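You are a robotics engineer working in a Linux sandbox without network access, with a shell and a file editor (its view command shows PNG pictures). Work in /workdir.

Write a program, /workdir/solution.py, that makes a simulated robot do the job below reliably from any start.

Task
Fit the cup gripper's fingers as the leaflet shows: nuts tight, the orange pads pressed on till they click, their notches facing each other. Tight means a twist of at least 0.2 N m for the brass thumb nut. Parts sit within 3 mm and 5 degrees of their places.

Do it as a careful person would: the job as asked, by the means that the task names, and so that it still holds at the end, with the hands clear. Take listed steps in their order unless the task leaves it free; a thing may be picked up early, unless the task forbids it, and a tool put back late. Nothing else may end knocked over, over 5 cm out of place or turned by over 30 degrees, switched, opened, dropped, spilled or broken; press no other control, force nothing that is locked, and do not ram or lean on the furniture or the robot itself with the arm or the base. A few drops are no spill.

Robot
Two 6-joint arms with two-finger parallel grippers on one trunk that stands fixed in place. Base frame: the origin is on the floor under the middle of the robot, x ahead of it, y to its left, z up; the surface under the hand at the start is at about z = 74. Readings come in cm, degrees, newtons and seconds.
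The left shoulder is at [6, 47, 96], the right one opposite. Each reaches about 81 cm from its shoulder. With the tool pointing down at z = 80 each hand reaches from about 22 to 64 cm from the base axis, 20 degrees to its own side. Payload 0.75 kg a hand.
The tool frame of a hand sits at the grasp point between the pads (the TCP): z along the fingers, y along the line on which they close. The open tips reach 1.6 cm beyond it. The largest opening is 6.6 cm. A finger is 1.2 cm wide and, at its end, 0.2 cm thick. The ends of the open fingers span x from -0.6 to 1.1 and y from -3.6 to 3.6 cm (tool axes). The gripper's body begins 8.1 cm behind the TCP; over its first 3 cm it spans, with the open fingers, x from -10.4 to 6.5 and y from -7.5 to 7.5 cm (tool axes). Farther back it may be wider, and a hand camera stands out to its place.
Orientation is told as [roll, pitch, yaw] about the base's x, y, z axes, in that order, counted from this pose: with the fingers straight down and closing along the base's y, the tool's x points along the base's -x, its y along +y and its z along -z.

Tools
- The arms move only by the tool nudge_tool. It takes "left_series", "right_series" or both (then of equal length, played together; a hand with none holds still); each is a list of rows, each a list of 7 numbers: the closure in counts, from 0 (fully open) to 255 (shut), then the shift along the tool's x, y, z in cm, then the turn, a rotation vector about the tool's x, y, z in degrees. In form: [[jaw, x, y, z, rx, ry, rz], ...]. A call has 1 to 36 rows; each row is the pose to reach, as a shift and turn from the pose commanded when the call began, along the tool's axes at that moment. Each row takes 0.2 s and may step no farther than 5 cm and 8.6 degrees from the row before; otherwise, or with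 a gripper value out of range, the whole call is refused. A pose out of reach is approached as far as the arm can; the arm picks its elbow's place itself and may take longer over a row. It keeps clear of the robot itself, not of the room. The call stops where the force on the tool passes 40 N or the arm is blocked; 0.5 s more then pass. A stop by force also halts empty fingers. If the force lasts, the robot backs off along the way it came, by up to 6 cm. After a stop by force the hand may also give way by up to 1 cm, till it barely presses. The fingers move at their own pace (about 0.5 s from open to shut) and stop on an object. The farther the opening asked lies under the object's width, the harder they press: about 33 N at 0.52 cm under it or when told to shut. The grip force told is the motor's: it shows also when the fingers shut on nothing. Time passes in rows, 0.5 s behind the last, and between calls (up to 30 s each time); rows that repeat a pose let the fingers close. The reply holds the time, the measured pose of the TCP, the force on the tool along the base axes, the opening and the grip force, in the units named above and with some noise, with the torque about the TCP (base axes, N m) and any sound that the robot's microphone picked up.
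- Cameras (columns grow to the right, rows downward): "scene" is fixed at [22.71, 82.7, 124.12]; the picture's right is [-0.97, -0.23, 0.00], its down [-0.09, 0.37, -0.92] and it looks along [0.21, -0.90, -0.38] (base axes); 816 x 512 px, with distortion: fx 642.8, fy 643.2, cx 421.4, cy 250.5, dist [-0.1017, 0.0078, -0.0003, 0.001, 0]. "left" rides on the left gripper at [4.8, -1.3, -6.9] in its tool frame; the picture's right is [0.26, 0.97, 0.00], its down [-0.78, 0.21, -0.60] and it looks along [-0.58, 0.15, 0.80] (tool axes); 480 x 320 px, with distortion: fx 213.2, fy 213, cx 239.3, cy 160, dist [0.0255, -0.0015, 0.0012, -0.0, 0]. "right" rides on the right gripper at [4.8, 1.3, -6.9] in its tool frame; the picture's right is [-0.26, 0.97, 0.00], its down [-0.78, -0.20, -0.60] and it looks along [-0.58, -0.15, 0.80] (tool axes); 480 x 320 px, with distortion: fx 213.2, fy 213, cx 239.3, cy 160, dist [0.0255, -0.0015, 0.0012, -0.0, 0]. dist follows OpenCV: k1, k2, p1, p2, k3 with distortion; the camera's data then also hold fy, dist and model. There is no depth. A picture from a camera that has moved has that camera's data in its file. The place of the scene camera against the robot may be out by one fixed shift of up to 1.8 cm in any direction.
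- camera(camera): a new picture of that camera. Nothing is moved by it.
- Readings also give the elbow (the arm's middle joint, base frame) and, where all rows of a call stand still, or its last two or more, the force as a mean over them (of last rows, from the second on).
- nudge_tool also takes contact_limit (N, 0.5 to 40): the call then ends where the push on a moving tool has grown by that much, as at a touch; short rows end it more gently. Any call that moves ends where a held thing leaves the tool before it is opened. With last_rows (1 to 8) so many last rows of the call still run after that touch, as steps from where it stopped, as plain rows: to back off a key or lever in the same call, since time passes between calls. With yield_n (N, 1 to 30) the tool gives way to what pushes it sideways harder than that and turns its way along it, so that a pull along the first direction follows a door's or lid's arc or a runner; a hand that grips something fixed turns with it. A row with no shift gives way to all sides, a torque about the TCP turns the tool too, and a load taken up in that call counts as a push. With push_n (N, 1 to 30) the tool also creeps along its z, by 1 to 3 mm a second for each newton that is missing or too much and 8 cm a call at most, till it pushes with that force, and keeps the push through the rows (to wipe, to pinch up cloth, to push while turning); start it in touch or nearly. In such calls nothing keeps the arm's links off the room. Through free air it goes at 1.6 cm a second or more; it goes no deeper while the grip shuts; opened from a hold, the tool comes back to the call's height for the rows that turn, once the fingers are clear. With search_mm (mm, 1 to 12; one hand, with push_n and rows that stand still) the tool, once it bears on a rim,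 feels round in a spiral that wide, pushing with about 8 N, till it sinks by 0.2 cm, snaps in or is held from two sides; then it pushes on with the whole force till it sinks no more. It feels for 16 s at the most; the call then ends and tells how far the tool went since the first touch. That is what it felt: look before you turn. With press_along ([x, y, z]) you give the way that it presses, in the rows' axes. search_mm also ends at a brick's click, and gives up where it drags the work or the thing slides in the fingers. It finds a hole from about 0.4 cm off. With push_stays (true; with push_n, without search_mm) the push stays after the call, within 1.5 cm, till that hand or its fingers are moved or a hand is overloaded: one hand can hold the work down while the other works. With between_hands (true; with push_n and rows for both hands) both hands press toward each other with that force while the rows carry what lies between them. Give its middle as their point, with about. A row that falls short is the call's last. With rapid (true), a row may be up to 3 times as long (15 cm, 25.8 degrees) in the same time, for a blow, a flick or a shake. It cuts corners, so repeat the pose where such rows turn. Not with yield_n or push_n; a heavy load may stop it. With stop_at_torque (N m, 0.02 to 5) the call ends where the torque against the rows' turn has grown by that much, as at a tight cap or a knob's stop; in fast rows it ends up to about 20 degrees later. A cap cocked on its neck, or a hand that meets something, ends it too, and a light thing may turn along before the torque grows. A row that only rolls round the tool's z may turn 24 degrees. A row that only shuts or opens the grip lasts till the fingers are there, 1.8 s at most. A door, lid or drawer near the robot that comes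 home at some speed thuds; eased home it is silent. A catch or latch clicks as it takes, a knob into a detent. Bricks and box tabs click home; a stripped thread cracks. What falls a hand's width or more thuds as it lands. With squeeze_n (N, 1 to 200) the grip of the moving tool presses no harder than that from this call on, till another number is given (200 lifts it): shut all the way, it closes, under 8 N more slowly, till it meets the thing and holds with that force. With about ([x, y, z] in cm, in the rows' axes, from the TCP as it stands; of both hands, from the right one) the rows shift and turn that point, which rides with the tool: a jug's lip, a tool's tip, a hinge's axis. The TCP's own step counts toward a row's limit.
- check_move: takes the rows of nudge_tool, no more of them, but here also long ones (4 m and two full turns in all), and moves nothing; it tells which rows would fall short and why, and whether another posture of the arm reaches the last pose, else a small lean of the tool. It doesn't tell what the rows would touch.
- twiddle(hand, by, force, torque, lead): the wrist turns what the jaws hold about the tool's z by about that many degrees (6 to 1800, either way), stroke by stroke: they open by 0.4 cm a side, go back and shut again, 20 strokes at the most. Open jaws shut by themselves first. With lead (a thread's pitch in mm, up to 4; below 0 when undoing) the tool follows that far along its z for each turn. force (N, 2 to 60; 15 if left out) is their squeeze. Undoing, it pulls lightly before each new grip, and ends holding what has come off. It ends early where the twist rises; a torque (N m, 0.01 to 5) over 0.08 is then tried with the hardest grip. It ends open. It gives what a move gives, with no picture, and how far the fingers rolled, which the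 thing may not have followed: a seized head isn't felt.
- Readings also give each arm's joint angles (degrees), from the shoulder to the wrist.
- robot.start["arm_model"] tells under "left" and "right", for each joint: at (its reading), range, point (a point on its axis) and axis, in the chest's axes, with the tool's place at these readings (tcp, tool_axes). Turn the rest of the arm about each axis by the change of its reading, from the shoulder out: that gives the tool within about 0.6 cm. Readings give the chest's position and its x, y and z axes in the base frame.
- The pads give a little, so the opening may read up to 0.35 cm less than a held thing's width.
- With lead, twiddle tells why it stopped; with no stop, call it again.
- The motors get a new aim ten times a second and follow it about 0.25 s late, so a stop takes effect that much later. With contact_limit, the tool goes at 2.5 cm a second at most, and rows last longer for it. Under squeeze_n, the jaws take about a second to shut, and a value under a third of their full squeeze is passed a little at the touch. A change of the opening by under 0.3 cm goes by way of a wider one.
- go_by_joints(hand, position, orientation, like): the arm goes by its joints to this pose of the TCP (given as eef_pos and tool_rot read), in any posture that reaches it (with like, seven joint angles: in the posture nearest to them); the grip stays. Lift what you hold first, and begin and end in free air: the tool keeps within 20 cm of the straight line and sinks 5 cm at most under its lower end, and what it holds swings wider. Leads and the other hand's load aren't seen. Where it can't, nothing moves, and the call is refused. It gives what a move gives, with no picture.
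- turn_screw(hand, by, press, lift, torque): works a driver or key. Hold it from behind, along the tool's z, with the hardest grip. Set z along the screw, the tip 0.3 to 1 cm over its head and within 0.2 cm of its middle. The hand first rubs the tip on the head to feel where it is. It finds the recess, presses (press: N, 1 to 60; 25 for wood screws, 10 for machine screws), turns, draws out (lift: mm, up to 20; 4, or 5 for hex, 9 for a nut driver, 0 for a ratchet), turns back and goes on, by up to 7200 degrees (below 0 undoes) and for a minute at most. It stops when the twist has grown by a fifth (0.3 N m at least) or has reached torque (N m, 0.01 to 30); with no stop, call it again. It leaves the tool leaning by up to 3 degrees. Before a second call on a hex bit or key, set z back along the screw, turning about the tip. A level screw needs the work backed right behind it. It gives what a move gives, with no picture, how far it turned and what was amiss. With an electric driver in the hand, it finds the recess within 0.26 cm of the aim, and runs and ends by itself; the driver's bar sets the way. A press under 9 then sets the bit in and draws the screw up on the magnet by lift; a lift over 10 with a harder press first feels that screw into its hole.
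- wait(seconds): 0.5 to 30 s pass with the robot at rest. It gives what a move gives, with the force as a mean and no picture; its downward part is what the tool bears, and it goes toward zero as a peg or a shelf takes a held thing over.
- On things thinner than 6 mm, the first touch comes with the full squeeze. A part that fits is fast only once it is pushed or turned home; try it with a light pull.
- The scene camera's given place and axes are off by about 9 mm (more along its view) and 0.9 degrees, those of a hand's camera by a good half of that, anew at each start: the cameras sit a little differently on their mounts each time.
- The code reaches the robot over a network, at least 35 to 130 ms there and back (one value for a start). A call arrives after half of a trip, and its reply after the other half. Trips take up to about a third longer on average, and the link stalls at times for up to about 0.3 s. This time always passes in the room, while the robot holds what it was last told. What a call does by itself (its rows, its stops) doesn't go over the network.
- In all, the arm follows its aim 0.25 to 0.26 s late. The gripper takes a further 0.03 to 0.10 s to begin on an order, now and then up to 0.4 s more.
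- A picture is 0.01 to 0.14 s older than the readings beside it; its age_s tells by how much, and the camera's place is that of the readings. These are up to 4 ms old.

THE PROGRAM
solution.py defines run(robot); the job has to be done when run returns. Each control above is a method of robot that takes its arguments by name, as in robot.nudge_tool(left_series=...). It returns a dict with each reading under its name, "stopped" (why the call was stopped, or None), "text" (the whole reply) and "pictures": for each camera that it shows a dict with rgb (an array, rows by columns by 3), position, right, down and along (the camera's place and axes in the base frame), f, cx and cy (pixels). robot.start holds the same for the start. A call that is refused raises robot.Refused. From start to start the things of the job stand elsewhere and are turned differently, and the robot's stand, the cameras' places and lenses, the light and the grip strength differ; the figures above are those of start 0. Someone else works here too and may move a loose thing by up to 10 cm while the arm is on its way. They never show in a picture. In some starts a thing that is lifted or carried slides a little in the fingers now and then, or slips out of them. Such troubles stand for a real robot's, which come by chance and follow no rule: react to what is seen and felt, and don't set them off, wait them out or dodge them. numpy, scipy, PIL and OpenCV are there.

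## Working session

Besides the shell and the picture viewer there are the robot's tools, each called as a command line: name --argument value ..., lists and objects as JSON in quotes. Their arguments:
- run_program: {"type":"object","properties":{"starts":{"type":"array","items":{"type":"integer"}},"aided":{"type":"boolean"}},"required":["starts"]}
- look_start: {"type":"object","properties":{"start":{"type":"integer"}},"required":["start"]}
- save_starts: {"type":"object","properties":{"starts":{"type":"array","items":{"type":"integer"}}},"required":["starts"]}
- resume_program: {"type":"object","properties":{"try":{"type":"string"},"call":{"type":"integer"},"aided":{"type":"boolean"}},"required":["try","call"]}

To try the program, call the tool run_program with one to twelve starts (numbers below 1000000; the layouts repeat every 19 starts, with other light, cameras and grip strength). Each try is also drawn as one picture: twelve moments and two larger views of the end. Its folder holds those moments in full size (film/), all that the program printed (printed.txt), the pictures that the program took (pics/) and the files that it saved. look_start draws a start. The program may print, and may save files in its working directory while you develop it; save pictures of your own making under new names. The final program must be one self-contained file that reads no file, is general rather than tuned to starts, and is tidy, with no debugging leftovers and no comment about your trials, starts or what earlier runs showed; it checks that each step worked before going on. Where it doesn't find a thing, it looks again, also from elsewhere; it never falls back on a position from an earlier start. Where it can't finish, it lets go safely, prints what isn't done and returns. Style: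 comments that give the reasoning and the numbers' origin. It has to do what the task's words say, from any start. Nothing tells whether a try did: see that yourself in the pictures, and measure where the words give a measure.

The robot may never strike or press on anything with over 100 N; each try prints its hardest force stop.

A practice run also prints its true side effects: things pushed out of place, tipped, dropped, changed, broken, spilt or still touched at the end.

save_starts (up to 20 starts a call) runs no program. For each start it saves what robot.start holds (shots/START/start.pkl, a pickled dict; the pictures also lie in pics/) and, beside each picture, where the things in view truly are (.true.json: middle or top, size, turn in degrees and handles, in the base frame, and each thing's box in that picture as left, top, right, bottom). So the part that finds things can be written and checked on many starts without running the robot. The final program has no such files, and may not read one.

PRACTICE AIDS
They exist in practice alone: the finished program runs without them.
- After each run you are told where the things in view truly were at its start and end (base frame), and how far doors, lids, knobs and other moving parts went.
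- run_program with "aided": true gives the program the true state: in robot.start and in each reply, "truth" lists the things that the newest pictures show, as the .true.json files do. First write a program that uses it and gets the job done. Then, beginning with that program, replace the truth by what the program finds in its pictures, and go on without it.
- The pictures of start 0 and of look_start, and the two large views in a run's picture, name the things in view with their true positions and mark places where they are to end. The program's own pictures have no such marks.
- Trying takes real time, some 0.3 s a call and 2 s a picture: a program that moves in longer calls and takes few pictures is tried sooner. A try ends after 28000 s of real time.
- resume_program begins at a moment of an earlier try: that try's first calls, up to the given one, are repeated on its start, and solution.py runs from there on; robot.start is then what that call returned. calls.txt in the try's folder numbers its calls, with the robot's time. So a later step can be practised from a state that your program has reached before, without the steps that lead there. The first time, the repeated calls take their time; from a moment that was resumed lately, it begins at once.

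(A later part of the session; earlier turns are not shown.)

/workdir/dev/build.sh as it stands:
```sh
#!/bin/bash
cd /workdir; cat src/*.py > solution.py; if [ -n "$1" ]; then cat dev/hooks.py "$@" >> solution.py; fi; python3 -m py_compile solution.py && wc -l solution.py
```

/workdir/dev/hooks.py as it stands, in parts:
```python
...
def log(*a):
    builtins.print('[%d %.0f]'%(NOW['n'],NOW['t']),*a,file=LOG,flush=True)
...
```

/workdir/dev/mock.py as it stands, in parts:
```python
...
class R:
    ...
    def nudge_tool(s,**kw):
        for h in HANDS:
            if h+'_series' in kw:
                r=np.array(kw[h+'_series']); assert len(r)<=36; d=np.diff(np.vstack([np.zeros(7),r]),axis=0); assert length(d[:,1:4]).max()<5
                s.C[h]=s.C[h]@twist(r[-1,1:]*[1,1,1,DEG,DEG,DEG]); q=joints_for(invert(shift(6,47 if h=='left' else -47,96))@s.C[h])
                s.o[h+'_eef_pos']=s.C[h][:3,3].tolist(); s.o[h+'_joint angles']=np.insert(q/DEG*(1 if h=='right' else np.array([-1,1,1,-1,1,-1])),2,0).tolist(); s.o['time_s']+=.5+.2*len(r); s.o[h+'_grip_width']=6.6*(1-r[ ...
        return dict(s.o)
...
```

View /workdir/runs/019_start1/film.png

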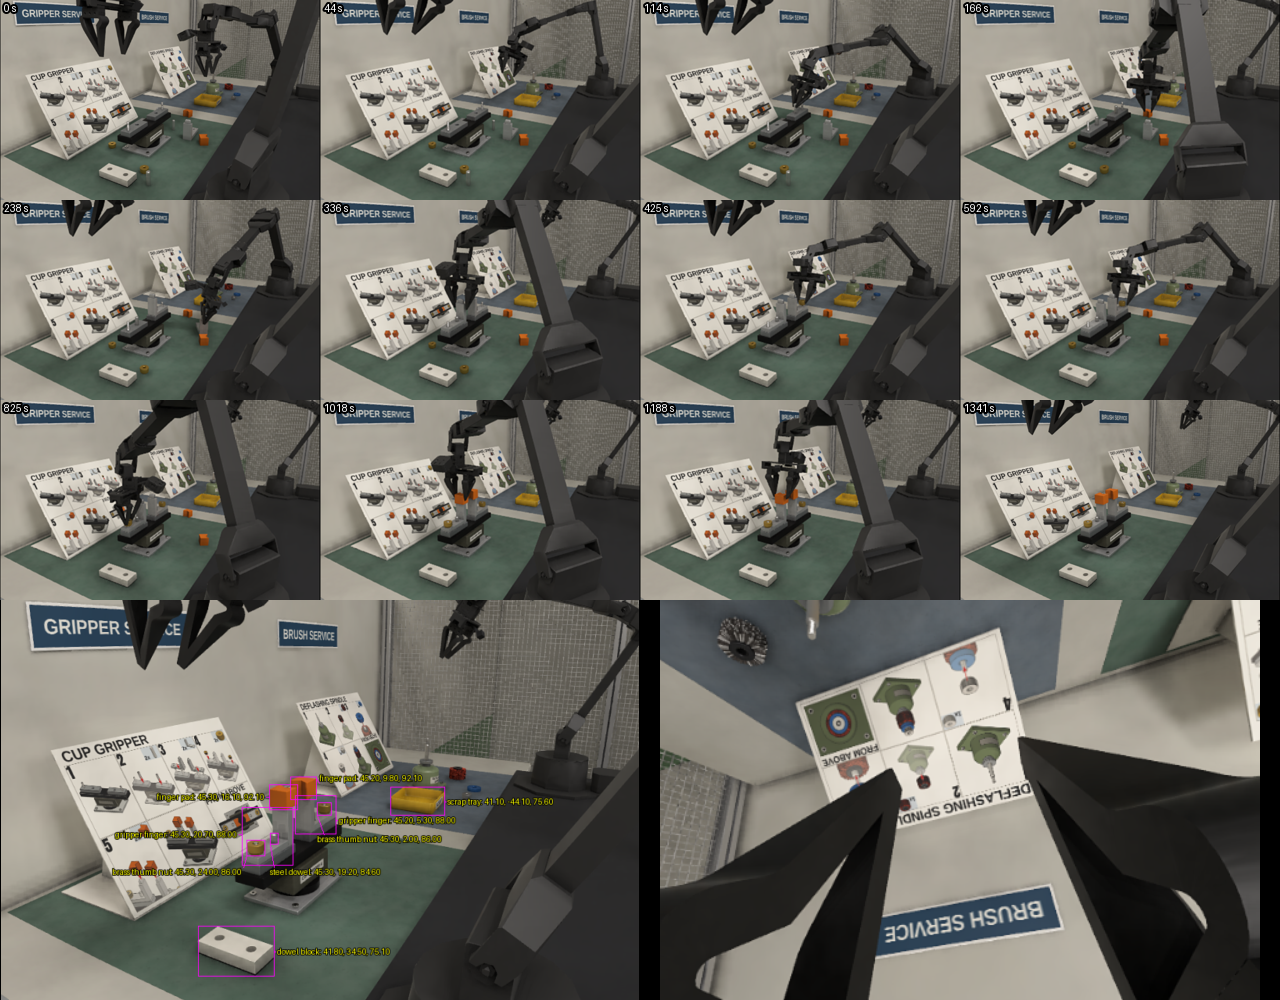

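```bash
cd /workdir && grep "scan 0.4" runs/019_start3/log.txt runs/019_start13/log.txt | cut -c1-80; cat > dev/x6.py <<'EOF'
def _run(robot):
    h='right'; A=[0.29,0,0]
    def mv(j,angs,**k):
        o=robot.nudge_tool(**{h+'_series':[[j,0,0,0,0,0,a] for a in angs]},about=A,**k)
        return o
    def st(tag,o): log('=',tag,'roll %.1f'%o[h+'_joint angles'][-1],'Mz',o[h+'_moment'][2],'w',o[h+'_grip_width'],[(t['centre'][2],t['yaw']) for t in o.get('truth') or [] if 'nut' in t['name'] and t['centre'][1]<0])
    mv(100,[20,40,60,60]); mv(255,[0,0])
    for i in range(12): st('back',mv(255,[-5,-5,-5]))
    mv(100,[0,0]); mv(255,[0,0])
    for i in range(45): st('fwd',mv(255,[2,2,2]))
    mv(100,[0,0]); mv(100,[-20,-40,-60,-80,-90])
    for tq in (.2,.3,.5):
        o=robot.twiddle(hand=h,by=90,force=30,torque=tq,lead=1.25); st('twiddle',o)
EOF
dev/build.sh dev/x6.py
```

```text
runs/019_start3/log.txt:[319 561] = scan 0.4 False 38 deg grip 19.6 19.4 [(86.0,
runs/019_start3/log.txt:[465 779] = scan 0.4 False 38 deg grip 20.6 20.2 [(86.0,
runs/019_start13/log.txt:[293 474] = scan 0.4 False 38 deg grip 32.5 33.1 [(86.0
runs/019_start13/log.txt:[432 675] = scan 0.4 False 38 deg grip 33.3 32.7 [(86.0
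1876 solution.py
```

resume_program --try "019_start3" --call 465 --aided true

```text
start 3: the program ran to its end; ended at 866 s after 66 calls; force stops 0; side effects: none; picture: runs/020_start3/film.png
truly, at the start (base frame, cm): steel dowel middle [43.5, -15.0, 76.2], turned -140.0 degrees; gripper finger middle [45.8, -33.4, 78.0], turned -29.0 degrees; steel dowel middle [59.6, 26.3, 76.2], turned -134.0 degrees; gripper finger middle [35.6, -20.2, 78.0], turned 1.0 degrees; brass thumb nut middle [34.5, -11.7, 74.8], turned 47.0 degrees; finger pad middle [36.2, 4.7, 75.5], turned -119.0 degrees; brass thumb nut middle [27.6, -12.0, 74.8], turned -100.0 degrees; finger pad middle [39.0, 10.9, 75.5], turned 139.0 degrees; dowel block middle [46.8, 19.5, 75.1], turned -90.0 degrees
truly, at the end (base frame, cm): steel dowel middle [50.3, -8.2, 84.6], turned -149.0 degrees; gripper finger middle [50.4, -9.7, 88.0], turned -90.0 degrees; steel dowel middle [50.3, 4.2, 84.6], turned -166.0 degrees; gripper finger middle [50.2, 5.8, 88.0], turned 90.0 degrees; brass thumb nut middle [50.3, -13.0, 86.0], turned -3.0 degrees; finger pad middle [36.2, 4.7, 75.5], turned -119.0 degrees; brass thumb nut middle [50.3, 9.0, 86.0], turned -107.0 degrees; finger pad middle [39.0, 10.9, 75.5], turned 139.0 degrees; leaflet middle [75.7, -11.8, 87.3], turned -96.0 degrees; dowel block middle [46.8, 19.5, 75.1], turned -90.0 degrees; red coupler middle [49.4, 51.5, 74.9], turned 0.0 degrees
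```

```bash
cd /workdir && grep "= back\|= fwd" runs/020_start3/log.txt | awk '{printf "%s %s %s %s %s| ", substr($4,1,1),$6,$8,$10,$12} NR%5==0{print ""}'; echo; grep -i "twid" runs/020_start3/log.txt | cut -c1-520
```

```text
b -100.4 -0.16 2.53 5.0)]| b -105.3 -0.28 2.58 5.0)]| b -110.1 -0.24 2.58 5.0)]| b -115.3 -0.23 2.62 6.0)]| b -120.4 -0.14 2.56 6.0)]| 
b -125.2 -0.22 2.51 6.0)]| b -130.4 -0.26 2.52 6.0)]| b -135.5 -0.16 2.45 7.0)]| b -140.4 -0.18 2.36 8.0)]| b -145.1 -0.27 2.28 8.0)]| 
b -150.4 -0.16 2.19 8.0)]| b -155.2 -0.27 2.2 12.0)]| f -154.7 0.18 2.26 12.0)]| f -152.8 0.2 2.26 10.0)]| f -150.5 0.22 2.26 8.0)]| 
f -149.0 0.21 2.25 7.0)]| f -146.6 0.28 2.18 5.0)]| f -145.1 0.18 2.21 4.0)]| f -143.0 0.3 2.19 3.0)]| f -141.1 0.37 2.19 1.0)]| 
f -139.0 0.41 2.19 -1.0)]| f -137.1 0.43 2.19 -2.0)]| f -134.4 0.11 2.1 -3.0)]| f -132.6 0.04 2.02 -3.0)]| f -130.4 0.12 1.96 -3.0)]| 
f -128.3 0.1 1.88 -3.0)]| f -126.4 0.11 1.81 -3.0)]| f -124.4 0.11 1.8 -3.0)]| f -122.8 0.15 1.74 -3.0)]| f -120.0 -0.1 1.59 -3.0)]| 
f -118.4 -0.03 1.51 -3.0)]| f -116.1 -0.03 1.41 -3.0)]| f -114.5 0.01 0.02 -3.0)]| f -112.7 0.07 0.02 -3.0)]| f -110.9 0.07 0.02 -3.0)]| 
f -108.7 0.06 0.02 -3.0)]| f -107.0 0.08 0.02 -3.0)]| f -105.0 0.06 0.02 -3.0)]| f -102.7 0.05 0.02 -3.0)]| f -100.8 0.09 0.02 -3.0)]| 
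f -99.0 0.1 0.02 -3.0)]| f -96.9 0.06 0.02 -3.0)]| f -94.9 0.03 0.02 -3.0)]| f -92.9 0.04 0.02 -3.0)]| f -90.8 0.05 0.02 -3.0)]| 
f -88.9 0.06 0.02 -3.0)]| f -86.8 0.06 0.02 -3.0)]| f -84.7 0.06 0.02 -3.0)]| f -82.7 0.1 0.02 -3.0)]| f -80.8 0.04 0.02 -3.0)]| 
f -78.8 0.04 0.02 -3.0)]| f -76.9 0.06 0.02 -3.0)]| f -74.8 0.04 0.02 -3.0)]| f -73.0 0.05 0.02 -3.0)]| f -71.0 0.05 0.02 -3.0)]| 
f -69.1 0.02 0.02 -3.0)]| f -67.0 0.05 0.02 -3.0)]| 
[64 861]    twidd r 0 {'by': 90, 'force': 30, 'torqu': 0.2, 'lead': 1.25} [51.91, -14.04, 88.05] F [-4.5, -3.7, -0.9] M [-0.08, 0.01, 0.07] w 0.0 fingers rolled: 0.0 strokes: 0 stopped: the jaws are shut, and hold nothing
[64 861] = twiddle roll -156.5 Mz 0.07 w 0.0 [(86.0, -3.0)]
[65 863]    twidd r 0 {'by': 90, 'force': 30, 'torqu': 0.3, 'lead': 1.25} [51.92, -14.03, 88.04] F [-4.4, -3.1, -0.2] M [-0.13, 0.05, 0.06] w 0.0 fingers rolled: 0.0 strokes: 0 stopped: the jaws are shut, and hold nothing
[65 863] = twiddle roll -156.4 Mz 0.06 w 0.0 [(86.0, -3.0)]
[66 865]    twidd r 0 {'by': 90, 'force': 30, 'torqu': 0.5, 'lead': 1.25} [51.93, -14.02, 88.03] F [-3.6, -2.2, 0.8] M [-0.02, 0.0, 0.05] w 0.0 fingers rolled: 0.0 strokes: 0 stopped: the jaws are shut, and hold nothing
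[66 865] = twiddle roll -156.4 Mz 0.05 w 0.0 [(86.0, -3.0)]
```

```bash
cd /workdir; ls; ls dev src; wc -l src/*; cat dev/build.sh
```

```text
__pycache__
dev
pics
runs
shots
solution.py
src
start0
dev:
ba1.py
ba2.py
build.sh
carve.py
dim.json
dry.py
err1.py
fit0.py
fits2.pkl
hand1.py
hooks.py
kin0.py
kin1.py
lib.py
load.py
mock.py
mont.py
none.py
old
play1.py
play2.py
play3.py
plot.py
replay.py
scat.py
t_body.py
t_body2.py
t_chroma.py
t_dow.py
t_dow2.py
t_ekf.py
t_find0.py
t_hard.py
t_leaf.py
t_nut.py
t_plan.py
t_play.py
t_play2.py
t_play3.py
t_replay.py
t_search.py
t_way.py
vis0.py
x5.py
x6.py
zoom.py

src:
a_geometry.py
b_models.py
c_vision.py
d_search.py
e_arm.py
f_cell.py
g_grips.py
h_job.py
  197 src/a_geometry.py
  187 src/b_models.py
  411 src/c_vision.py
  102 src/d_search.py
   98 src/e_arm.py
  269 src/f_cell.py
  183 src/g_grips.py
  310 src/h_job.py
 1757 total
#!/bin/bash
cd /workdir; cat src/*.py > solution.py; if [ -n "$1" ]; then cat dev/hooks.py "$@" >> solution.py; fi; python3 -m py_compile solution.py && wc -l solution.py
```

```bash
cd /workdir; cat src/h_job.py
```

```text
# -------------------------------------------------------------------------------------- the job

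STEPS = ("dowel", "finger", "nut", "pad")  # the leaflet's order, for both sides each
SIDES = (1, -1)  # along the body's rail

# Heights of a part over its seat: where it can first touch, below which it can't fall off any more,
# and where it stops sliding. The nut slides down the stud's plain end to the start of the thread.
Way = collections.namedtuple("Way", "mouth safe end")
WAYS = {"dowel": Way(1.6, 0.8, 0.0), "finger": Way(3.35, 2.0, 0.0), "nut": Way(2.15, 1.25, 0.85), "pad": Way(1.45, 0.6, 0.0)}
PITCH = 0.125  # of the stud's M8 thread
SNUG, TWIST = 0.15, 0.22


class Job:
    def __init__(self, robot):
        self.cell = Cell(robot)
        self.map, self.arms, self.planner = self.cell.map, self.cell.arms, Planner(self.cell)
        self.done = []  # (kind, side)
        self.searches = collections.Counter()

    def fitted(self, kind, side):
        return next((thing for thing in self.cell.things(kind) if thing.side == side), None)

    def seat(self, kind, side):
        """A part's place as the leaflet shows it: the fingers' posts and the pads' notches face inwards."""
        if kind == "pad":
            return self.map.pose(self.fitted("finger", side)) @ shift(POST_X - SOCKET_X, 0, POST_TOP)
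        finger = self.map.pose(self.cell.body) @ spin(Z, side * np.pi / 2) @ shift(HOLE_Y - DOWEL_HOLE_X, 0, JAW_TOP)
        return finger @ {"dowel": shift(DOWEL_HOLE_X, 0, -HOLE_DEPTH), "finger": np.eye(4), "nut": shift(STUD_HOLE_X, 0, FOOT)}[kind]

    def offset(self, thing, pose):
        """How far a thing is beside a pose, how far above it, and how far it is turned from it."""
        way = untwist(invert(pose) @ self.map.pose(thing))
        tilt = np.arccos(min(pose[:3, 2] @ self.map.pose(thing)[:3, 2], 1))
        return length(way[:2]), way[2], tilt if thing.kind in ROUND else length(way[3:])

    # ---- picking up

    def sight(self, hand, thing):
        """Makes sure that a thing is where the map has it, if need be from elsewhere."""
        self.cell.look(hand)
        if not thing.sight and not self.cell.confirm(thing):
            self.cell.forget(thing)
            raise Trouble("the %s is not where it was" % thing.kind)

    def watch(self, hand, thing):
        """Looks again on the way in: someone may have moved the thing, or one beside it."""
        self.cell.look(hand)
        gone = [other for other in self.map.things if other.kind in STOCK and not other.side and other.sight is False
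                and length(self.map.middle(other) - self.map.middle(thing)) < 14]
        if gone:
            self.retreat(hand)
            for other in gone:
                if not self.cell.confirm(other):
                    self.cell.forget(other)
            raise Trouble("something may have been moved")

    def pick(self, move):
        cell, hand, thing, arm = self.cell, move.hand, move.thing, self.arms[move.hand]

        def aim(back):
            return self.map.pose(thing) @ move.twin @ move.hold @ shift(z=-back)

        self.map.target = thing
        cell.go(hand, aim(BACK + 2))
        self.map.loosen(thing, 0.1, 0.02, 0.1 * DEG, 1 * DEG)
        self.sight(hand, thing)
        if np.isinf(self.planner.costs(hand, thing, aim(0)[None, None], np.array([move.width]), 2.5, lenient=True)):
            raise Trouble("the %s has been moved" % thing.kind)
        if length(cell.tool(hand)[:3, 3] - aim(BACK + 2)[:3, 3]) > 2:
            cell.go(hand, aim(BACK + 2))
        arm.set_jaws(move.width + AJAR)
        cell.straight(hand, aim(3))
        self.watch(hand, thing)
        for _ in range(3):
            cell.straight(hand, aim(0), 0.7)
            self.watch(hand, thing)
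            if (abs(place(invert(aim(0)), cell.tool(hand)[None, :3, 3])[0]) < (0.17, 0.25, 0.2)).all():
                break
        arm.set_jaws(0)
        self.map.moved(hand, arm.joints)
        if not -0.45 < arm.opening - move.width < 0.25:  # the pads give by up to 0.35
            raise Trouble("the grip on the %s missed" % thing.kind)
        held = invert(cell.tool(hand)) @ self.map.pose(thing) @ move.twin
        held[1, 3] -= place(held, [move.point])[0, 1]  # the jaws centre it
        self.map.put_in_hand(thing, hand, held, 0.1, 1 * DEG)
        cell.straight(hand, shift(z=2.5) @ cell.tool(hand))
        cell.straight(hand, shift(z=1.0) @ cell.tool(hand) @ shift(z=-2))
        self.check_hold(thing)

    def check_hold(self, thing):
        self.map.loosen_held(thing, 0.04, 0.2 * DEG)
        self.cell.look(thing.holder)
        if thing.sight is False:
            raise Trouble("the %s is not in the fingers as it was" % thing.kind)

    # ---- setting down

    def aim(self, thing, pose, height):
        return shift(z=height) @ pose @ invert(self.map.frames[thing])

    def retreat(self, hand):
        self.cell.straight(hand, shift(z=1.0) @ self.cell.tool(hand) @ shift(z=-BACK))

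    def let_go(self, thing, pose, *looseness):
        hand, arm = thing.holder, self.arms[thing.holder]
        arm.relax()
        arm.set_jaws(arm.opening + AJAR)
        self.map.put(thing, pose, *looseness)
        self.retreat(hand)
        self.sight(hand, thing)

    def set_down(self, thing, stations):
        """Lowers a thing until the table bears it, at the best of the stations."""
        poses = np.vstack([pose @ twins(thing.kind, pose) for pose in stations])
        hand, pose = thing.holder, poses[self.planner.best_pose(thing, poses, 2.5)]
        self.cell.go(hand, self.aim(thing, pose, 2.0) @ shift(z=-3))
        self.check_hold(thing)
        self.cell.straight(hand, self.aim(thing, pose, 0.7))
        self.cell.straight(hand, self.aim(thing, pose, -0.45), 0.25, free=False)
        self.let_go(thing, pose, 0.25, 0.03, 0.3 * DEG, 3 * DEG)

    def slide_home(self, thing, goal, end):
        """Lowers a part by steps. The arm is a spring of about 8 N a centimetre, so falling short
        means a touch; the part is then stirred in ever wider circles until it drops in."""
        stalls = 0
        while stalls < 3 and (height := self.offset(thing, goal())[1]) > end + 0.25:
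            depth = max(height - (0.65 if stalls else 0.8), end - 0.5)
            if stalls:
                share = np.linspace(0, 1, 25)
                radius, angle = 0.25 * stalls * np.sin(np.pi * share), 4 * np.pi * share
                tools = shift(radius * np.cos(angle), radius * np.sin(angle)) @ self.aim(thing, goal(), depth)
            else:
                tools = self.aim(thing, goal(), np.linspace(height, depth, 4)[1:])
            self.cell.trace(thing.holder, tools, free=False)
            stalls = stalls + 1 if self.offset(thing, goal())[1] > height - 0.25 else 0

    def snap_on(self, pad, goal):
        """Presses a pad on, with up to about 25 N, until it clicks. If no click is heard, a light
        pull tells whether it is fast."""
        for depth in (0.6, 1.2, 2.0, 2.8):
            if "snap" in self.arms[pad.holder].sounds:
                return True
            self.cell.trace(pad.holder, self.aim(pad, goal(), np.array([0.4, 0.2, 0]) - depth), free=False)
        if "snap" in self.arms[pad.holder].sounds:
            return True
        self.cell.straight(pad.holder, self.aim(pad, goal(), 0.9), 0.3, free=False)
        return self.offset(pad, goal())[1] < 0.35

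    def insert(self, thing, side):
        """Lines a part up over its seat, with both in the same picture, and puts it on."""
        cell, hand, kind, way = self.cell, thing.holder, thing.kind, WAYS[thing.kind]
        turns = twins(kind, np.eye(4))
        turn = turns[self.planner.best_pose(thing, self.seat(kind, side) @ turns, way.mouth + 1)]

        def goal():
            return self.seat(kind, side) @ turn

        cell.go(hand, self.aim(thing, goal(), way.mouth + 1) @ shift(z=-BACK + 1))
        for _ in range(3):
            self.check_hold(thing)
            for tries, height in enumerate((1.0, 0.6, 0.45, 0.45)):
                cell.straight(hand, self.aim(thing, goal(), way.mouth + height), 0.7)
                self.check_hold(thing)
                if tries and self.offset(thing, goal())[0] < 0.1:
                    break
            self.arms[hand].sounds = ""
            self.slide_home(thing, goal, way.end)
            self.check_hold(thing)
            if self.offset(thing, goal())[1] < way.safe and (kind != "pad" or self.snap_on(thing, goal)):
                break
            cell.straight(hand, shift(z=way.mouth + 1 - self.offset(thing, goal())[1]) @ cell.tool(hand), 0.5)
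        else:
            raise Trouble("the %s doesn't go on" % kind)
        self.let_go(thing, shift(z=way.end) @ goal(), 0.1, 0.25, 1.5 * DEG, 1.5 * DEG)
        beside, above, turned = self.offset(thing, goal())
        if beside > 0.3 or above > way.end + 0.3 or turned > 5 * DEG:  # the task's limits
            raise Trouble("the %s doesn't sit right" % kind)
        thing.side = side

    # ---- tightening

    def tighten(self, nut):
        """Runs a nut down in strokes about the stud, sinking with the thread."""
        cell = self.cell
        hand, tools = self.planner.stroke(nut, self.seat("nut", nut.side))
        arm, width, sinking = self.arms[hand], grips("nut").widths[0], PITCH * np.arange(len(tools)) * 7.5 / 360
        # The rows are as long as keeps the wrist, 21 cm up the tool, under 1.5 cm a row.
        skip = int(np.clip(1.5 / (21 * length(tools[0, :2, 2]) + 0.1) / (7.5 * DEG), 1, 3))

        def height():
            return self.offset(nut, self.seat("nut", nut.side))[1]

        def stroke():
            return shift(z=np.maximum(height() - sinking, 0)) @ self.seat("nut", nut.side) @ tools

        def turn(count, fast, torque):
            for _ in range(3):
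                if length(cell.tool(hand)[:3, 3] - stroke()[0, :3, 3]) > 0.2:
                    cell.straight(hand, stroke()[0], 0.7)
            arm.set_jaws(0)
            if abs(arm.opening - width + 0.1) > 0.35:
                raise Trouble("the grip on the nut missed")
            poses = stroke()
            stopped = cell.trace(hand, poses[1:count + 1][fast - 1::fast], turn=(fast + 0.1) * 7.5 * DEG, free=False,
                                 rapid=fast > 1, stop_at_torque=torque)
            if not stopped:
                arm.relax()
            reached = length(untwist(invert(poses) @ cell.tool(hand))[:, 3:]).argmin()
            arm.set_jaws(width + AJAR)
            self.map.frames[nut] = shift(z=-min(sinking[reached], height())) @ self.map.frames[nut]
            self.map.loosen(nut, 0.02, 0.1, 0, 0)
            level = shift(z=max(height(), 0)) @ self.seat("nut", nut.side) @ tools
            cell.trace(hand, level[np.r_[reached:0:-skip, 0]], turn=(skip + 0.1) * 7.5 * DEG, rapid=skip > 1)
            cell.look(hand)
            return stopped, sinking[reached]

        self.map.target, turned, self.turn = None, 0.0, turn
        cell.go(hand, stroke()[0] @ shift(z=-BACK))
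        arm.set_jaws(width + AJAR)
        cell.look(hand)
        for _ in range(60):
            stopped, way = turn(len(tools), min(skip, 2), SNUG)
            turned += way
            if stopped and height() < 0.3 or turned > 9 * PITCH:  # the thread has seven turns
                break
        self.scan(hand)
        self.retreat(hand)
        self.sight(hand, nut)
        if height() > 0.25:
            raise Trouble("the nut binds before it is down")

    # ---- the whole

    def restock(self, needed):
        """Looks for all that is missing, since it could be in the way; twice, unless it is needed now."""
        for kind in self.cell.missing():
            if kind == needed or self.searches[kind] < 2:
                self.cell.find(kind)
                self.searches[kind] += kind in self.cell.missing()

    def advance(self, kind):
        """Makes one move towards having both parts of a kind fitted."""
        for side in SIDES:
            if self.fitted(kind, side) and (kind, side) not in self.done:
                if kind == "nut":
                    self.tighten(self.fitted(kind, side))
                return self.done.append((kind, side))
        self.restock(kind)
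        loose = [thing for thing in self.cell.things(kind) if not thing.side]
        if not loose:
            raise Trouble("no %s is to be found" % kind)
        seats = {side: self.seat(kind, side) for side in SIDES if (kind, side) not in self.done}
        move, side = self.planner.plan(loose, seats, WAYS[kind].mouth + 1)
        self.pick(move)
        if move.station is None:
            self.insert(move.thing, side)
        else:
            self.set_down(move.thing, [move.station])

    def free_hands(self):
        """After trouble: whatever is still held goes back on the table, and the hands draw back."""
        for hand, arm in self.arms.items():
            thing = self.cell.held(hand)
            if thing and arm.opening < grips(thing.kind).widths.min() - 0.6:
                self.cell.forget(thing)  # it has slipped out
            elif thing:
                self.cell.straight(hand, shift(z=2.0) @ self.cell.tool(hand) @ shift(z=-2))
                self.set_down(thing, self.planner.stations(thing))
            if self.cell.hand_gaps(hand, self.cell.tool(hand)[None])[0] < 1:
                if arm.closure == 255:
                    arm.relax()
                    arm.set_jaws(arm.opening + AJAR)
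                self.retreat(hand)

    def work(self):
        self.cell.take_stock()
        for kind in STEPS:
            failures = moves = 0
            while any((kind, side) not in self.done for side in SIDES):
                self.planner.caprice, moves = 0.5 * failures, moves + 1
                try:
                    self.free_hands() if failures else None
                    self.advance(kind)
                except Trouble as trouble:
                    failures += 1
                    print("Trying again, since", trouble)
                    if failures > 10:
                        raise
                if moves > 30:
                    raise Trouble("the %ss don't get any nearer to their places" % kind)

    def finish(self):
        for action in (self.free_hands, *[functools.partial(self.cell.park, hand) for hand in HANDS]):
            try:
                action()
            except Trouble as trouble:
                print("While clearing away:", trouble)
        left = ["%s (%s)" % (kind, "left" if side > 0 else "right") for kind in STEPS for side in SIDES
                if (kind, side) not in self.done]
        print("Not done: " + ", ".join(left) if left else "Done: dowels and fingers seated, nuts tight, pads clicked on.")


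def run(robot):
    job = Job(robot)
    try:
        job.work()
    except Trouble as trouble:
        print("Giving up, since", trouble)
    job.finish()
```

```bash
cd /workdir; cat src/a_geometry.py src/b_models.py
```

```text
"""Fits a cup gripper's dowels, fingers, thumb nuts and pads in the leaflet's order.

The joints are soft and their readings are degrees off, so the program calibrates itself as it
goes: it fits edge models of all things to its pictures, and one Kalman filter holds the things'
poses together with the errors of arms and cameras. Grips and ways are planned on that map, and
each step is checked in a new picture. Units are cm and radians; poses are 4x4 frames.
"""
import collections
import functools
import itertools

import cv2
import numpy as np
from scipy.spatial import ConvexHull, cKDTree
from scipy.spatial.transform import Rotation

DEG = np.pi / 180
X, Y, Z = 0, 1, 2
UP = np.array([0.0, 0.0, 1.0])
TABLE = 74.0  # from the task; the map is tied to it, and the arms' heights are calibrated to suit


# ------------------------------------------------------------------------------------- geometry

def shift(x=0.0, y=0.0, z=0.0):
    """Translations; like spin, it takes arrays and then returns a stack of frames."""
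    pose = np.zeros(np.broadcast(x, y, z).shape + (4, 4)) + np.eye(4)
    pose[..., 0, 3], pose[..., 1, 3], pose[..., 2, 3] = x, y, z
    return pose


def spin(axis, angle):
    pose = np.zeros(np.shape(angle) + (4, 4)) + np.eye(4)
    j, k = (axis + 1) % 3, (axis + 2) % 3
    pose[..., j, j] = pose[..., k, k] = np.cos(angle)
    pose[..., k, j], pose[..., j, k] = np.sin(angle), -np.sin(angle)
    return pose


def invert(pose):
    back = np.zeros(pose.shape) + np.eye(4)
    back[..., :3, :3] = np.swapaxes(pose[..., :3, :3], -1, -2)
    back[..., :3, 3:] = -back[..., :3, :3] @ pose[..., :3, 3:]
    return back


def rotate(pose, vectors):
    return np.asarray(vectors, float) @ np.swapaxes(pose[..., :3, :3], -1, -2)


def place(pose, points):
    """Points (n, 3) taken through a frame, or through each frame of a stack."""
    return rotate(pose, points) + pose[..., None, :3, 3]


def twist(six):
    """The frame of a shift and a rotation vector."""
    six = np.asarray(six, float)
    pose = shift(six[..., 0], six[..., 1], six[..., 2])
    pose[..., :3, :3] = Rotation.from_rotvec(six[..., 3:]).as_matrix()
    return pose


def untwist(pose):
    return np.concatenate([pose[..., :3, 3], Rotation.from_matrix(pose[..., :3, :3]).as_rotvec()], -1)


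def adjoint(pose):
    """Turns a small twist in the frame's axes into the same motion in its parent's axes."""
    out = np.kron(np.eye(2), pose[:3, :3])
    out[:3, 3:] = np.cross(pose[:3, 3], pose[:3, :3].T).T
    return out


def length(vectors):
    return np.linalg.norm(vectors, axis=-1)


def unit(vectors):
    return vectors / (length(vectors)[..., None] + 1e-12)


def spaced(a, b, step):
    """Points from a to b, both included, at most a step apart."""
    a, b = np.asarray(a, float), np.asarray(b, float)
    return np.linspace(a, b, int(np.ceil(length(b - a) / step)) + 1)


def rectangle(x0, x1, y0, y1, z):
    return [(x0, y0, z), (x1, y0, z), (x1, y1, z), (x0, y1, z)]


def circle(x, y, z, radius, count):
    angle = np.arange(count) * 2 * np.pi / count
    return np.c_[x + radius * np.cos(angle), y + radius * np.sin(angle), np.full(count, z)]


class Shape:
    """A thing as convex solids, for clearance and hiding, and as the edges that a camera sees."""

    def __init__(self):
        self.planes, self.corners, self.barrels = [], [], []
        self.wire = np.zeros((0, 3))  # points along the solids' edges
        self.ends, self.edge_ids = np.zeros((0, 2, 3)), np.zeros(0, int)

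    def solid(self, bottom, top):
        """The hull of two outlines with as many corners each."""
        corners = np.array([*bottom, *top], float)
        self.corners.append(corners)
        self.planes.append(np.unique(ConvexHull(corners).equations.round(5), axis=0))
        wire = [spaced(a, b, 0.6) for a, b in self.sides(bottom, top)]
        self.wire = np.unique(np.vstack([self.wire, *wire]).round(3), axis=0)
        return self

    @staticmethod
    def sides(bottom, top):
        return [*zip(bottom, np.roll(bottom, 1, 0)), *zip(top, np.roll(top, 1, 0)), *zip(bottom, top)]

    def curve(self, points):
        """One edge, kept as short pieces."""
        self.ends = np.vstack([self.ends, np.stack([points[:-1], points[1:]], 1)])
        self.edge_ids = np.r_[self.edge_ids, np.full(len(points) - 1, len(self.edge_ids))]
        return self

    def lines(self, pairs):
        for a, b in pairs:
            self.curve(spaced(a, b, max(0.12, length(np.subtract(b, a)) / 60))[1:-1])
        return self

    def ring(self, x, y, z, radius):
        points = circle(x, y, z, radius, max(20, int(40 * radius)))
        return self.curve(np.vstack([points, points[:1]]))

    def box(self, x0, x1, y0, y1, z0, z1, edges=True):
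        bottom, top = rectangle(x0, x1, y0, y1, z0), rectangle(x0, x1, y0, y1, z1)
        return self.solid(bottom, top).lines(self.sides(bottom, top) if edges else [])

    def barrel(self, x, y, z0, z1, radius, edges=True):
        if edges:
            self.barrels.append((x, y, z0, z1, radius))
        return self.solid(circle(x, y, z0, radius, 12), circle(x, y, z1, radius, 12))

    def middle(self):
        return (self.wire.min(0) + self.wire.max(0)) / 2

    def radius(self):
        return length(self.wire - self.middle).max()

    def distance(self, points):
        """How far points lie outside (a little less near corners); negative inside."""
        return np.min([(points @ p[:, :3].T + p[:, 3]).max(-1) for p in self.planes], axis=0)

    def entry(self, eye, rays, grow=0.0):
        """The multiple of each ray at which it first enters the shape; infinite for a miss."""
        first = np.full(len(rays), np.inf)
        for planes in self.planes:
            slope = planes[:, :3] @ rays.T + 1e-12
            t = (grow - planes[:, :3] @ eye - planes[:, 3])[:, None] / slope
            enter, leave = np.where(slope < 0, t, 0).max(0), np.where(slope > 0, t, np.inf).min(0)
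            first = np.where(enter < leave, np.minimum(first, enter), first)
        return first

    def hides(self, eye, points, grow=-0.02, short=0.05):
        """Whether the shape, grown a little, stands before the points by more than short."""
        return self.entry(eye, points - eye, grow) < 1 - short / length(points - eye)

    def outline(self, eye, pitch):
        """Points, directions and numbers of the edges seen from eye, about pitch (an angle) apart."""
        ends, ids = [self.ends], [self.edge_ids]
        for x, y, z0, z1, radius in self.barrels:
            bearing = np.arctan2(eye[1] - y, eye[0] - x)
            graze = np.arccos(radius / max(radius, np.hypot(eye[0] - x, eye[1] - y)))
            for angle in (bearing - graze, bearing + graze):
                side = (x + radius * np.cos(angle), y + radius * np.sin(angle))
                points = spaced((*side, z0 + 0.1), (*side, z1 - 0.1), 0.12)
                ids.append(np.full(len(points) - 1, sum(map(len, ends))))
                ends.append(np.stack([points[:-1], points[1:]], 1))
        ends, ids = np.vstack(ends), np.concatenate(ids)
        steps = np.cumsum(length(unit(ends[:, 1] - eye) - unit(ends[:, 0] - eye))) // pitch
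        keep = np.flatnonzero(np.diff(steps, prepend=0))
        keep = keep[~self.hides(eye, ends[keep].mean(1))] if self.planes else keep
        return ends[keep].mean(1), unit(ends[keep, 1] - ends[keep, 0]), ids[keep]


def clearance(shape, poses, other, other_pose, enough=4.0):
    """The gap between a shape at each of the poses and another one, counted up to enough."""
    between = invert(other_pose) @ poses
    gap = np.full(len(poses), enough)
    near = other.distance(place(between, [shape.middle]))[:, 0] < shape.radius + enough
    if near.any():
        gap[near] = np.minimum(other.distance(place(between[near], shape.wire)).min(1),
                               shape.distance(place(invert(between[near]), other.wire)).min(1))
    return np.minimum(gap, enough)


# ---------------------------------------------------------------------------- models of the things
# All sizes were measured by fitting these models to close pictures from many sides. Each origin
# is the middle of the underside, with z up.

JAW_TOP, HOLE_Y, STUD_Y, STUD_TOP = 9.95, 6.2, 11.0, 13.3  # the body; its rail runs along y
HOLE_DEPTH = 1.55
FOOT, POST_X, POST_TOP, FINGER_TOP = 1.15, -4.17, 6.53, 8.0  # the finger; its post is at -x
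DOWEL_HOLE_X, STUD_HOLE_X = -1.57, 3.23
DOWEL_LENGTH, NUT_HEIGHT, PAD_HEIGHT = 4.4, 1.6, 3.0
SOCKET_X = 0.4  # in the pad's underside, behind its middle


def body_shape():
    shape = Shape().box(-5.5, 5.5, -8.0, 8.0, 0.0, 0.6).barrel(0, 0, 0.6, 3.3, 4.2, edges=False)
    shape.box(-3.53, 3.53, -5.89, 5.89, 3.3, 6.43).box(-2.73, 2.73, -13.13, 13.13, 6.43, 8.4)
    for side in (1, -1):
        shape.box(-1.79, 1.79, side * 2.42, side * 12.69, 8.4, JAW_TOP)
        shape.ring(0, side * HOLE_Y, JAW_TOP, 0.63).barrel(0, side * STUD_Y, JAW_TOP, STUD_TOP, 0.38)
    return shape


def finger_shape():
    profile = [(-4.85, 0), (4.85, 0), (4.85, FOOT), (-3.49, FOOT), (-3.49, POST_TOP), (-4.85, POST_TOP)]
    shape = Shape().lines(Shape.sides(*[[(x, y, z) for x, z in profile] for y in (-1.6, 1.6)]))
    shape.box(-4.85, 4.85, -1.6, 1.6, 0, FOOT, edges=False)
    shape.box(-4.85, -3.49, -1.6, 1.6, 0, POST_TOP, edges=False)
    shape.box(-4.55, -3.77, -1.0, 1.0, POST_TOP, 7.73)  # the tang, up to its chamfer
    shape.solid(rectangle(-4.55, -3.77, -1.0, 1.0, 7.73), rectangle(-4.35, -3.97, -0.8, 0.8, FINGER_TOP))
    return shape.ring(DOWEL_HOLE_X, 0, FOOT, 0.63).ring(STUD_HOLE_X, 0, FOOT, 0.47)


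def pad_shape():
    """The notch is at -x."""
    half = [(-0.61, 0), (-1.5, 1.41), (-1.5, 1.7), (1.5, 1.7)]
    profile = half + [(x, -y) for x, y in half[:0:-1]]
    shape = Shape().lines(Shape.sides(*[[(x, y, z) for x, y in profile] for z in (0, PAD_HEIGHT)]))
    for side in (1, -1):
        shape.solid(*[[(x, side * y, z) for x, y in half + [(1.5, 0)]] for z in (0, PAD_HEIGHT)])
    return shape


def nut_shape():
    """A knurled wheel on a serrated collar."""
    shape = Shape().barrel(0, 0, 0.4, NUT_HEIGHT, 1.33).barrel(0, 0, 0, 0.4, 1.15, edges=False)
    for z, radius in ((NUT_HEIGHT, 1.32), (NUT_HEIGHT, 0.5), (0.4, 1.32), (0, 1.16), (0, 0.5)):
        shape.ring(0, 0, z, radius)
    return shape


def dowel_shape():
    """Chamfered at both ends. Its flat top is what shows best, since its sides mirror all round them."""
    shape = Shape().barrel(0, 0, 0.14, DOWEL_LENGTH - 0.14, 0.59).ring(0, 0, 0.14, 0.59)
    for end, rim in ((0, 0.14), (DOWEL_LENGTH, DOWEL_LENGTH - 0.14)):
        shape.solid(circle(0, 0, end, 0.45, 12), circle(0, 0, rim, 0.59, 12)).ring(0, 0, end, 0.45)
    return shape


def block_shape():
    return Shape().box(-5.0, 5.0, -2.2, 2.2, 0, 2.2).ring(-2.8, 0, 2.2, 0.69).ring(2.8, 0, 2.2, 0.69)


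def leaflet_shape():
    """A board that leans back along x from its foot, with the room of its stand behind it."""
    face = [(0, -21.08, 0.3), (0, 21.08, 0.3), (14.93, 21.08, 26.5), (14.93, -21.08, 26.5)]
    shape = Shape().lines(zip(face, np.roll(face, 1, 0)))
    return shape.solid(face, [(15.2, y, z) for _, y, z in face])


SHAPES = {"body": body_shape(), "leaflet": leaflet_shape(), "block": block_shape(), "finger": finger_shape(),
          "pad": pad_shape(), "nut": nut_shape(), "dowel": dowel_shape()}
ROUND = ("dowel", "nut")  # alike from all sides

# Points well inside each kind, where its colour must show from any side.
CORES = {"body": [(0, 0, 5)] + [(0, y, 8.4) for y in (-11, -7, -3, 3, 7, 11)],
         "leaflet": [(x, y, 1.76 * x) for x in (3, 9) for y in (0, -19, 19)],
         "block": [(x, y, 1.1) for x in (0, -4, 4) for y in (0, -1.2, 1.2)],
         "finger": [(x, 0, 0.6) for x in (0.8, -3.5, 4.2)] + [(POST_X, 0, z) for z in (2.5, 4.2, 6)],
         "pad": [(0.4, y, z) for y in (0, -1, 1) for z in (1.5, 0.6, 2.4)],
         "nut": [(0.8, 0, 0.8), (-0.8, 0, 0.8), (0, 0.8, 0.8), (0, -0.8, 0.8)],
         "dowel": [(0, 0, z) for z in (2.2, 0.6, 1.4, 3.0, 3.8)]}


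def rests(kind):
    """The ways a kind can lie on a table at height 0, upright first, its first core over the origin."""
    tips = {"dowel": [(Y, 90)], "nut": [(Y, 90), (X, 180)], "pad": [(X, 90), (X, -90), (Y, 90), (Y, -90), (X, 180)],
            "finger": [(X, 90), (X, -90), (Y, -90), (Y, 142.2)]}  # the last stands on tang and toe
    turned = [spin(axis, angle * DEG) for axis, angle in [(X, 0)] + tips.get(kind, [])]
    return [shift(*-place(pose, CORES[kind])[0, :2], -place(pose, SHAPES[kind].wire)[:, 2].min() * (i > 0)) @ pose
            for i, pose in enumerate(turned)]


# The robot's hand in the tool frame. A finger's tip is 0.97 wide, with its middle 0.29 off the TCP.
TIP_Z, TIP_X, FULL_OPENING = 1.63, 0.29, 6.6
PAD_Z = 1.0  # the middle of what the fingertips hold, along the tool


@functools.lru_cache(None)
def jaws_shape(opening):
    shape, gap = Shape(), opening / 2
    for side in (1, -1):
        tip = rectangle(-0.2, 0.77, side * (gap - 0.02), side * (gap + 0.24), TIP_Z)
        waist = rectangle(-2.22, 2.1, side * (gap + 0.55), side * (gap + 2.65), -4.0)
        root = rectangle(-2.8, 2.6, side * (gap + 0.55), side * (gap + 3.0), -8.1)
        shape.solid(tip, waist).solid(waist, root)
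    return shape


def palm_shape():
    """Slide, housing, camera and motor; the task gives the outer bounds."""
    shape = Shape()
    for box in ((-2.8, 2.8, -7.5, 7.5, -11.5, -8.1), (-10.4, 0, -2.4, 2.4, -13.5, -8.4),
                (3.8, 6.5, -2.5, 2.5, -11.0, -6.5), (-3.2, 3.2, -3.2, 3.2, -23.0, -11.0)):
        shape.box(*box, edges=False)
    return shape


def open_jaws_outline():
    """The three edges of each open finger that its own camera sees against the background."""
    shape, gap = Shape(), FULL_OPENING / 2
    near, far = np.array([0.771, gap - 0.017, TIP_Z]), np.array([-0.194, gap - 0.017, TIP_Z])
    edges = ((near, far, 0.85), (far, np.array([-2.223, gap + 0.546, -4.0]), 0.9),
             (near + (0, 0.255, 0), np.array([1.709, gap + 2.216, -3.0]), 0.75))
    for a, b, part in edges:
        for side in (1, -1):
            shape.lines([(a * (1, side, 1), (a + part * (b - a)) * (1, side, 1))])
    return shape


PALM, OPEN_JAWS = palm_shape(), open_jaws_outline()
# The robot keeps its hands out of its own stand: a slab, and a pedestal under each shoulder. These
# are the bounds that check_move gives, with 1.7 cm added for the error of the readings.
STAND = Shape().box(-20, 19.2, -70, 70, 60, 84.6, edges=False)
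for _y in (47, -47):
    STAND.barrel(6, _y, 80, 95, 12, edges=False)


def jaws(opening):
    return jaws_shape(round(float(opening) * 20) / 20)


# ---------------------------------------------------------------------------- the arms' geometry
# Link lengths as in robot.start["arm_model"]. The six moving joints are counted alike for both
# arms: swing, shoulder, elbow, forearm roll, wrist bend and tool roll.

UPPER_ARM, FOREARM, HAND = (5.96, 0.0, 30.0), 30.0, 19.975
# Some degrees inside the joints' ranges, and clear of the stretched elbow and straight wrist.
JOINT_LOW = np.array([-170, -100, 30, -165, 12, -168]) * DEG
JOINT_HIGH = np.array([170, 67, 170, 165, 122, 168]) * DEG


def links(joints):
    """The frames at the six joints and of the tool, counted from the shoulder."""
    q = np.moveaxis(np.asarray(joints), -1, 0)
    steps = (spin(Z, q[0]), spin(Y, q[1]), shift(*UPPER_ARM) @ spin(Y, q[2]),
             shift(z=FOREARM) @ spin(Z, q[3]), spin(Y, q[4]), spin(Z, q[5]), shift(z=HAND))
    return list(itertools.accumulate(steps, np.matmul))


def joints_for(tool):
    """The inverse of links, elbow up. Out of reach the elbow comes out stretched."""
    wrist = tool[..., :3, 3] - HAND * tool[..., :3, 2]
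    span, upper, crook = length(wrist), length(UPPER_ARM), np.arctan2(UPPER_ARM[0], UPPER_ARM[2])
    swing = np.arctan2(wrist[..., 1], wrist[..., 0])
    rise = np.arccos(np.clip((upper ** 2 + span ** 2 - FOREARM ** 2) / (2 * upper * span), -1, 1))
    shoulder = np.arccos(wrist[..., 2] / span) - rise - crook
    elbow = np.arccos(np.clip((span ** 2 - upper ** 2 - FOREARM ** 2) / (2 * upper * FOREARM), -1, 1)) + crook
    rest = invert(spin(Z, swing) @ spin(Y, shoulder + elbow)) @ tool
    return np.stack([swing, shoulder, elbow, np.arctan2(rest[..., 1, 2], rest[..., 0, 2]),
                     np.arccos(rest[..., 2, 2].clip(-1, 1)), np.arctan2(rest[..., 2, 1], -rest[..., 2, 0])], -1)


def joint_twists(joints):
    """Columns: the twist, at the shoulder, of a turn of each joint."""
    frames = links(joints)
    return np.array([adjoint(frame)[:, 3 + axis] for frame, axis in zip(frames, (Z, Y, Y, Z, Y, Z))]).T


def within_reach(joints):
    return ((joints > JOINT_LOW) & (joints < JOINT_HIGH)).all(-1)


def tool_reading(reply, hand):
    pose = shift(*reply[hand + "_eef_pos"])
    pose[:3, :3] = Rotation.from_euler("xyz", reply[hand + "_tool_rot"], degrees=True).as_matrix()
    return pose @ spin(Y, np.pi)
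```

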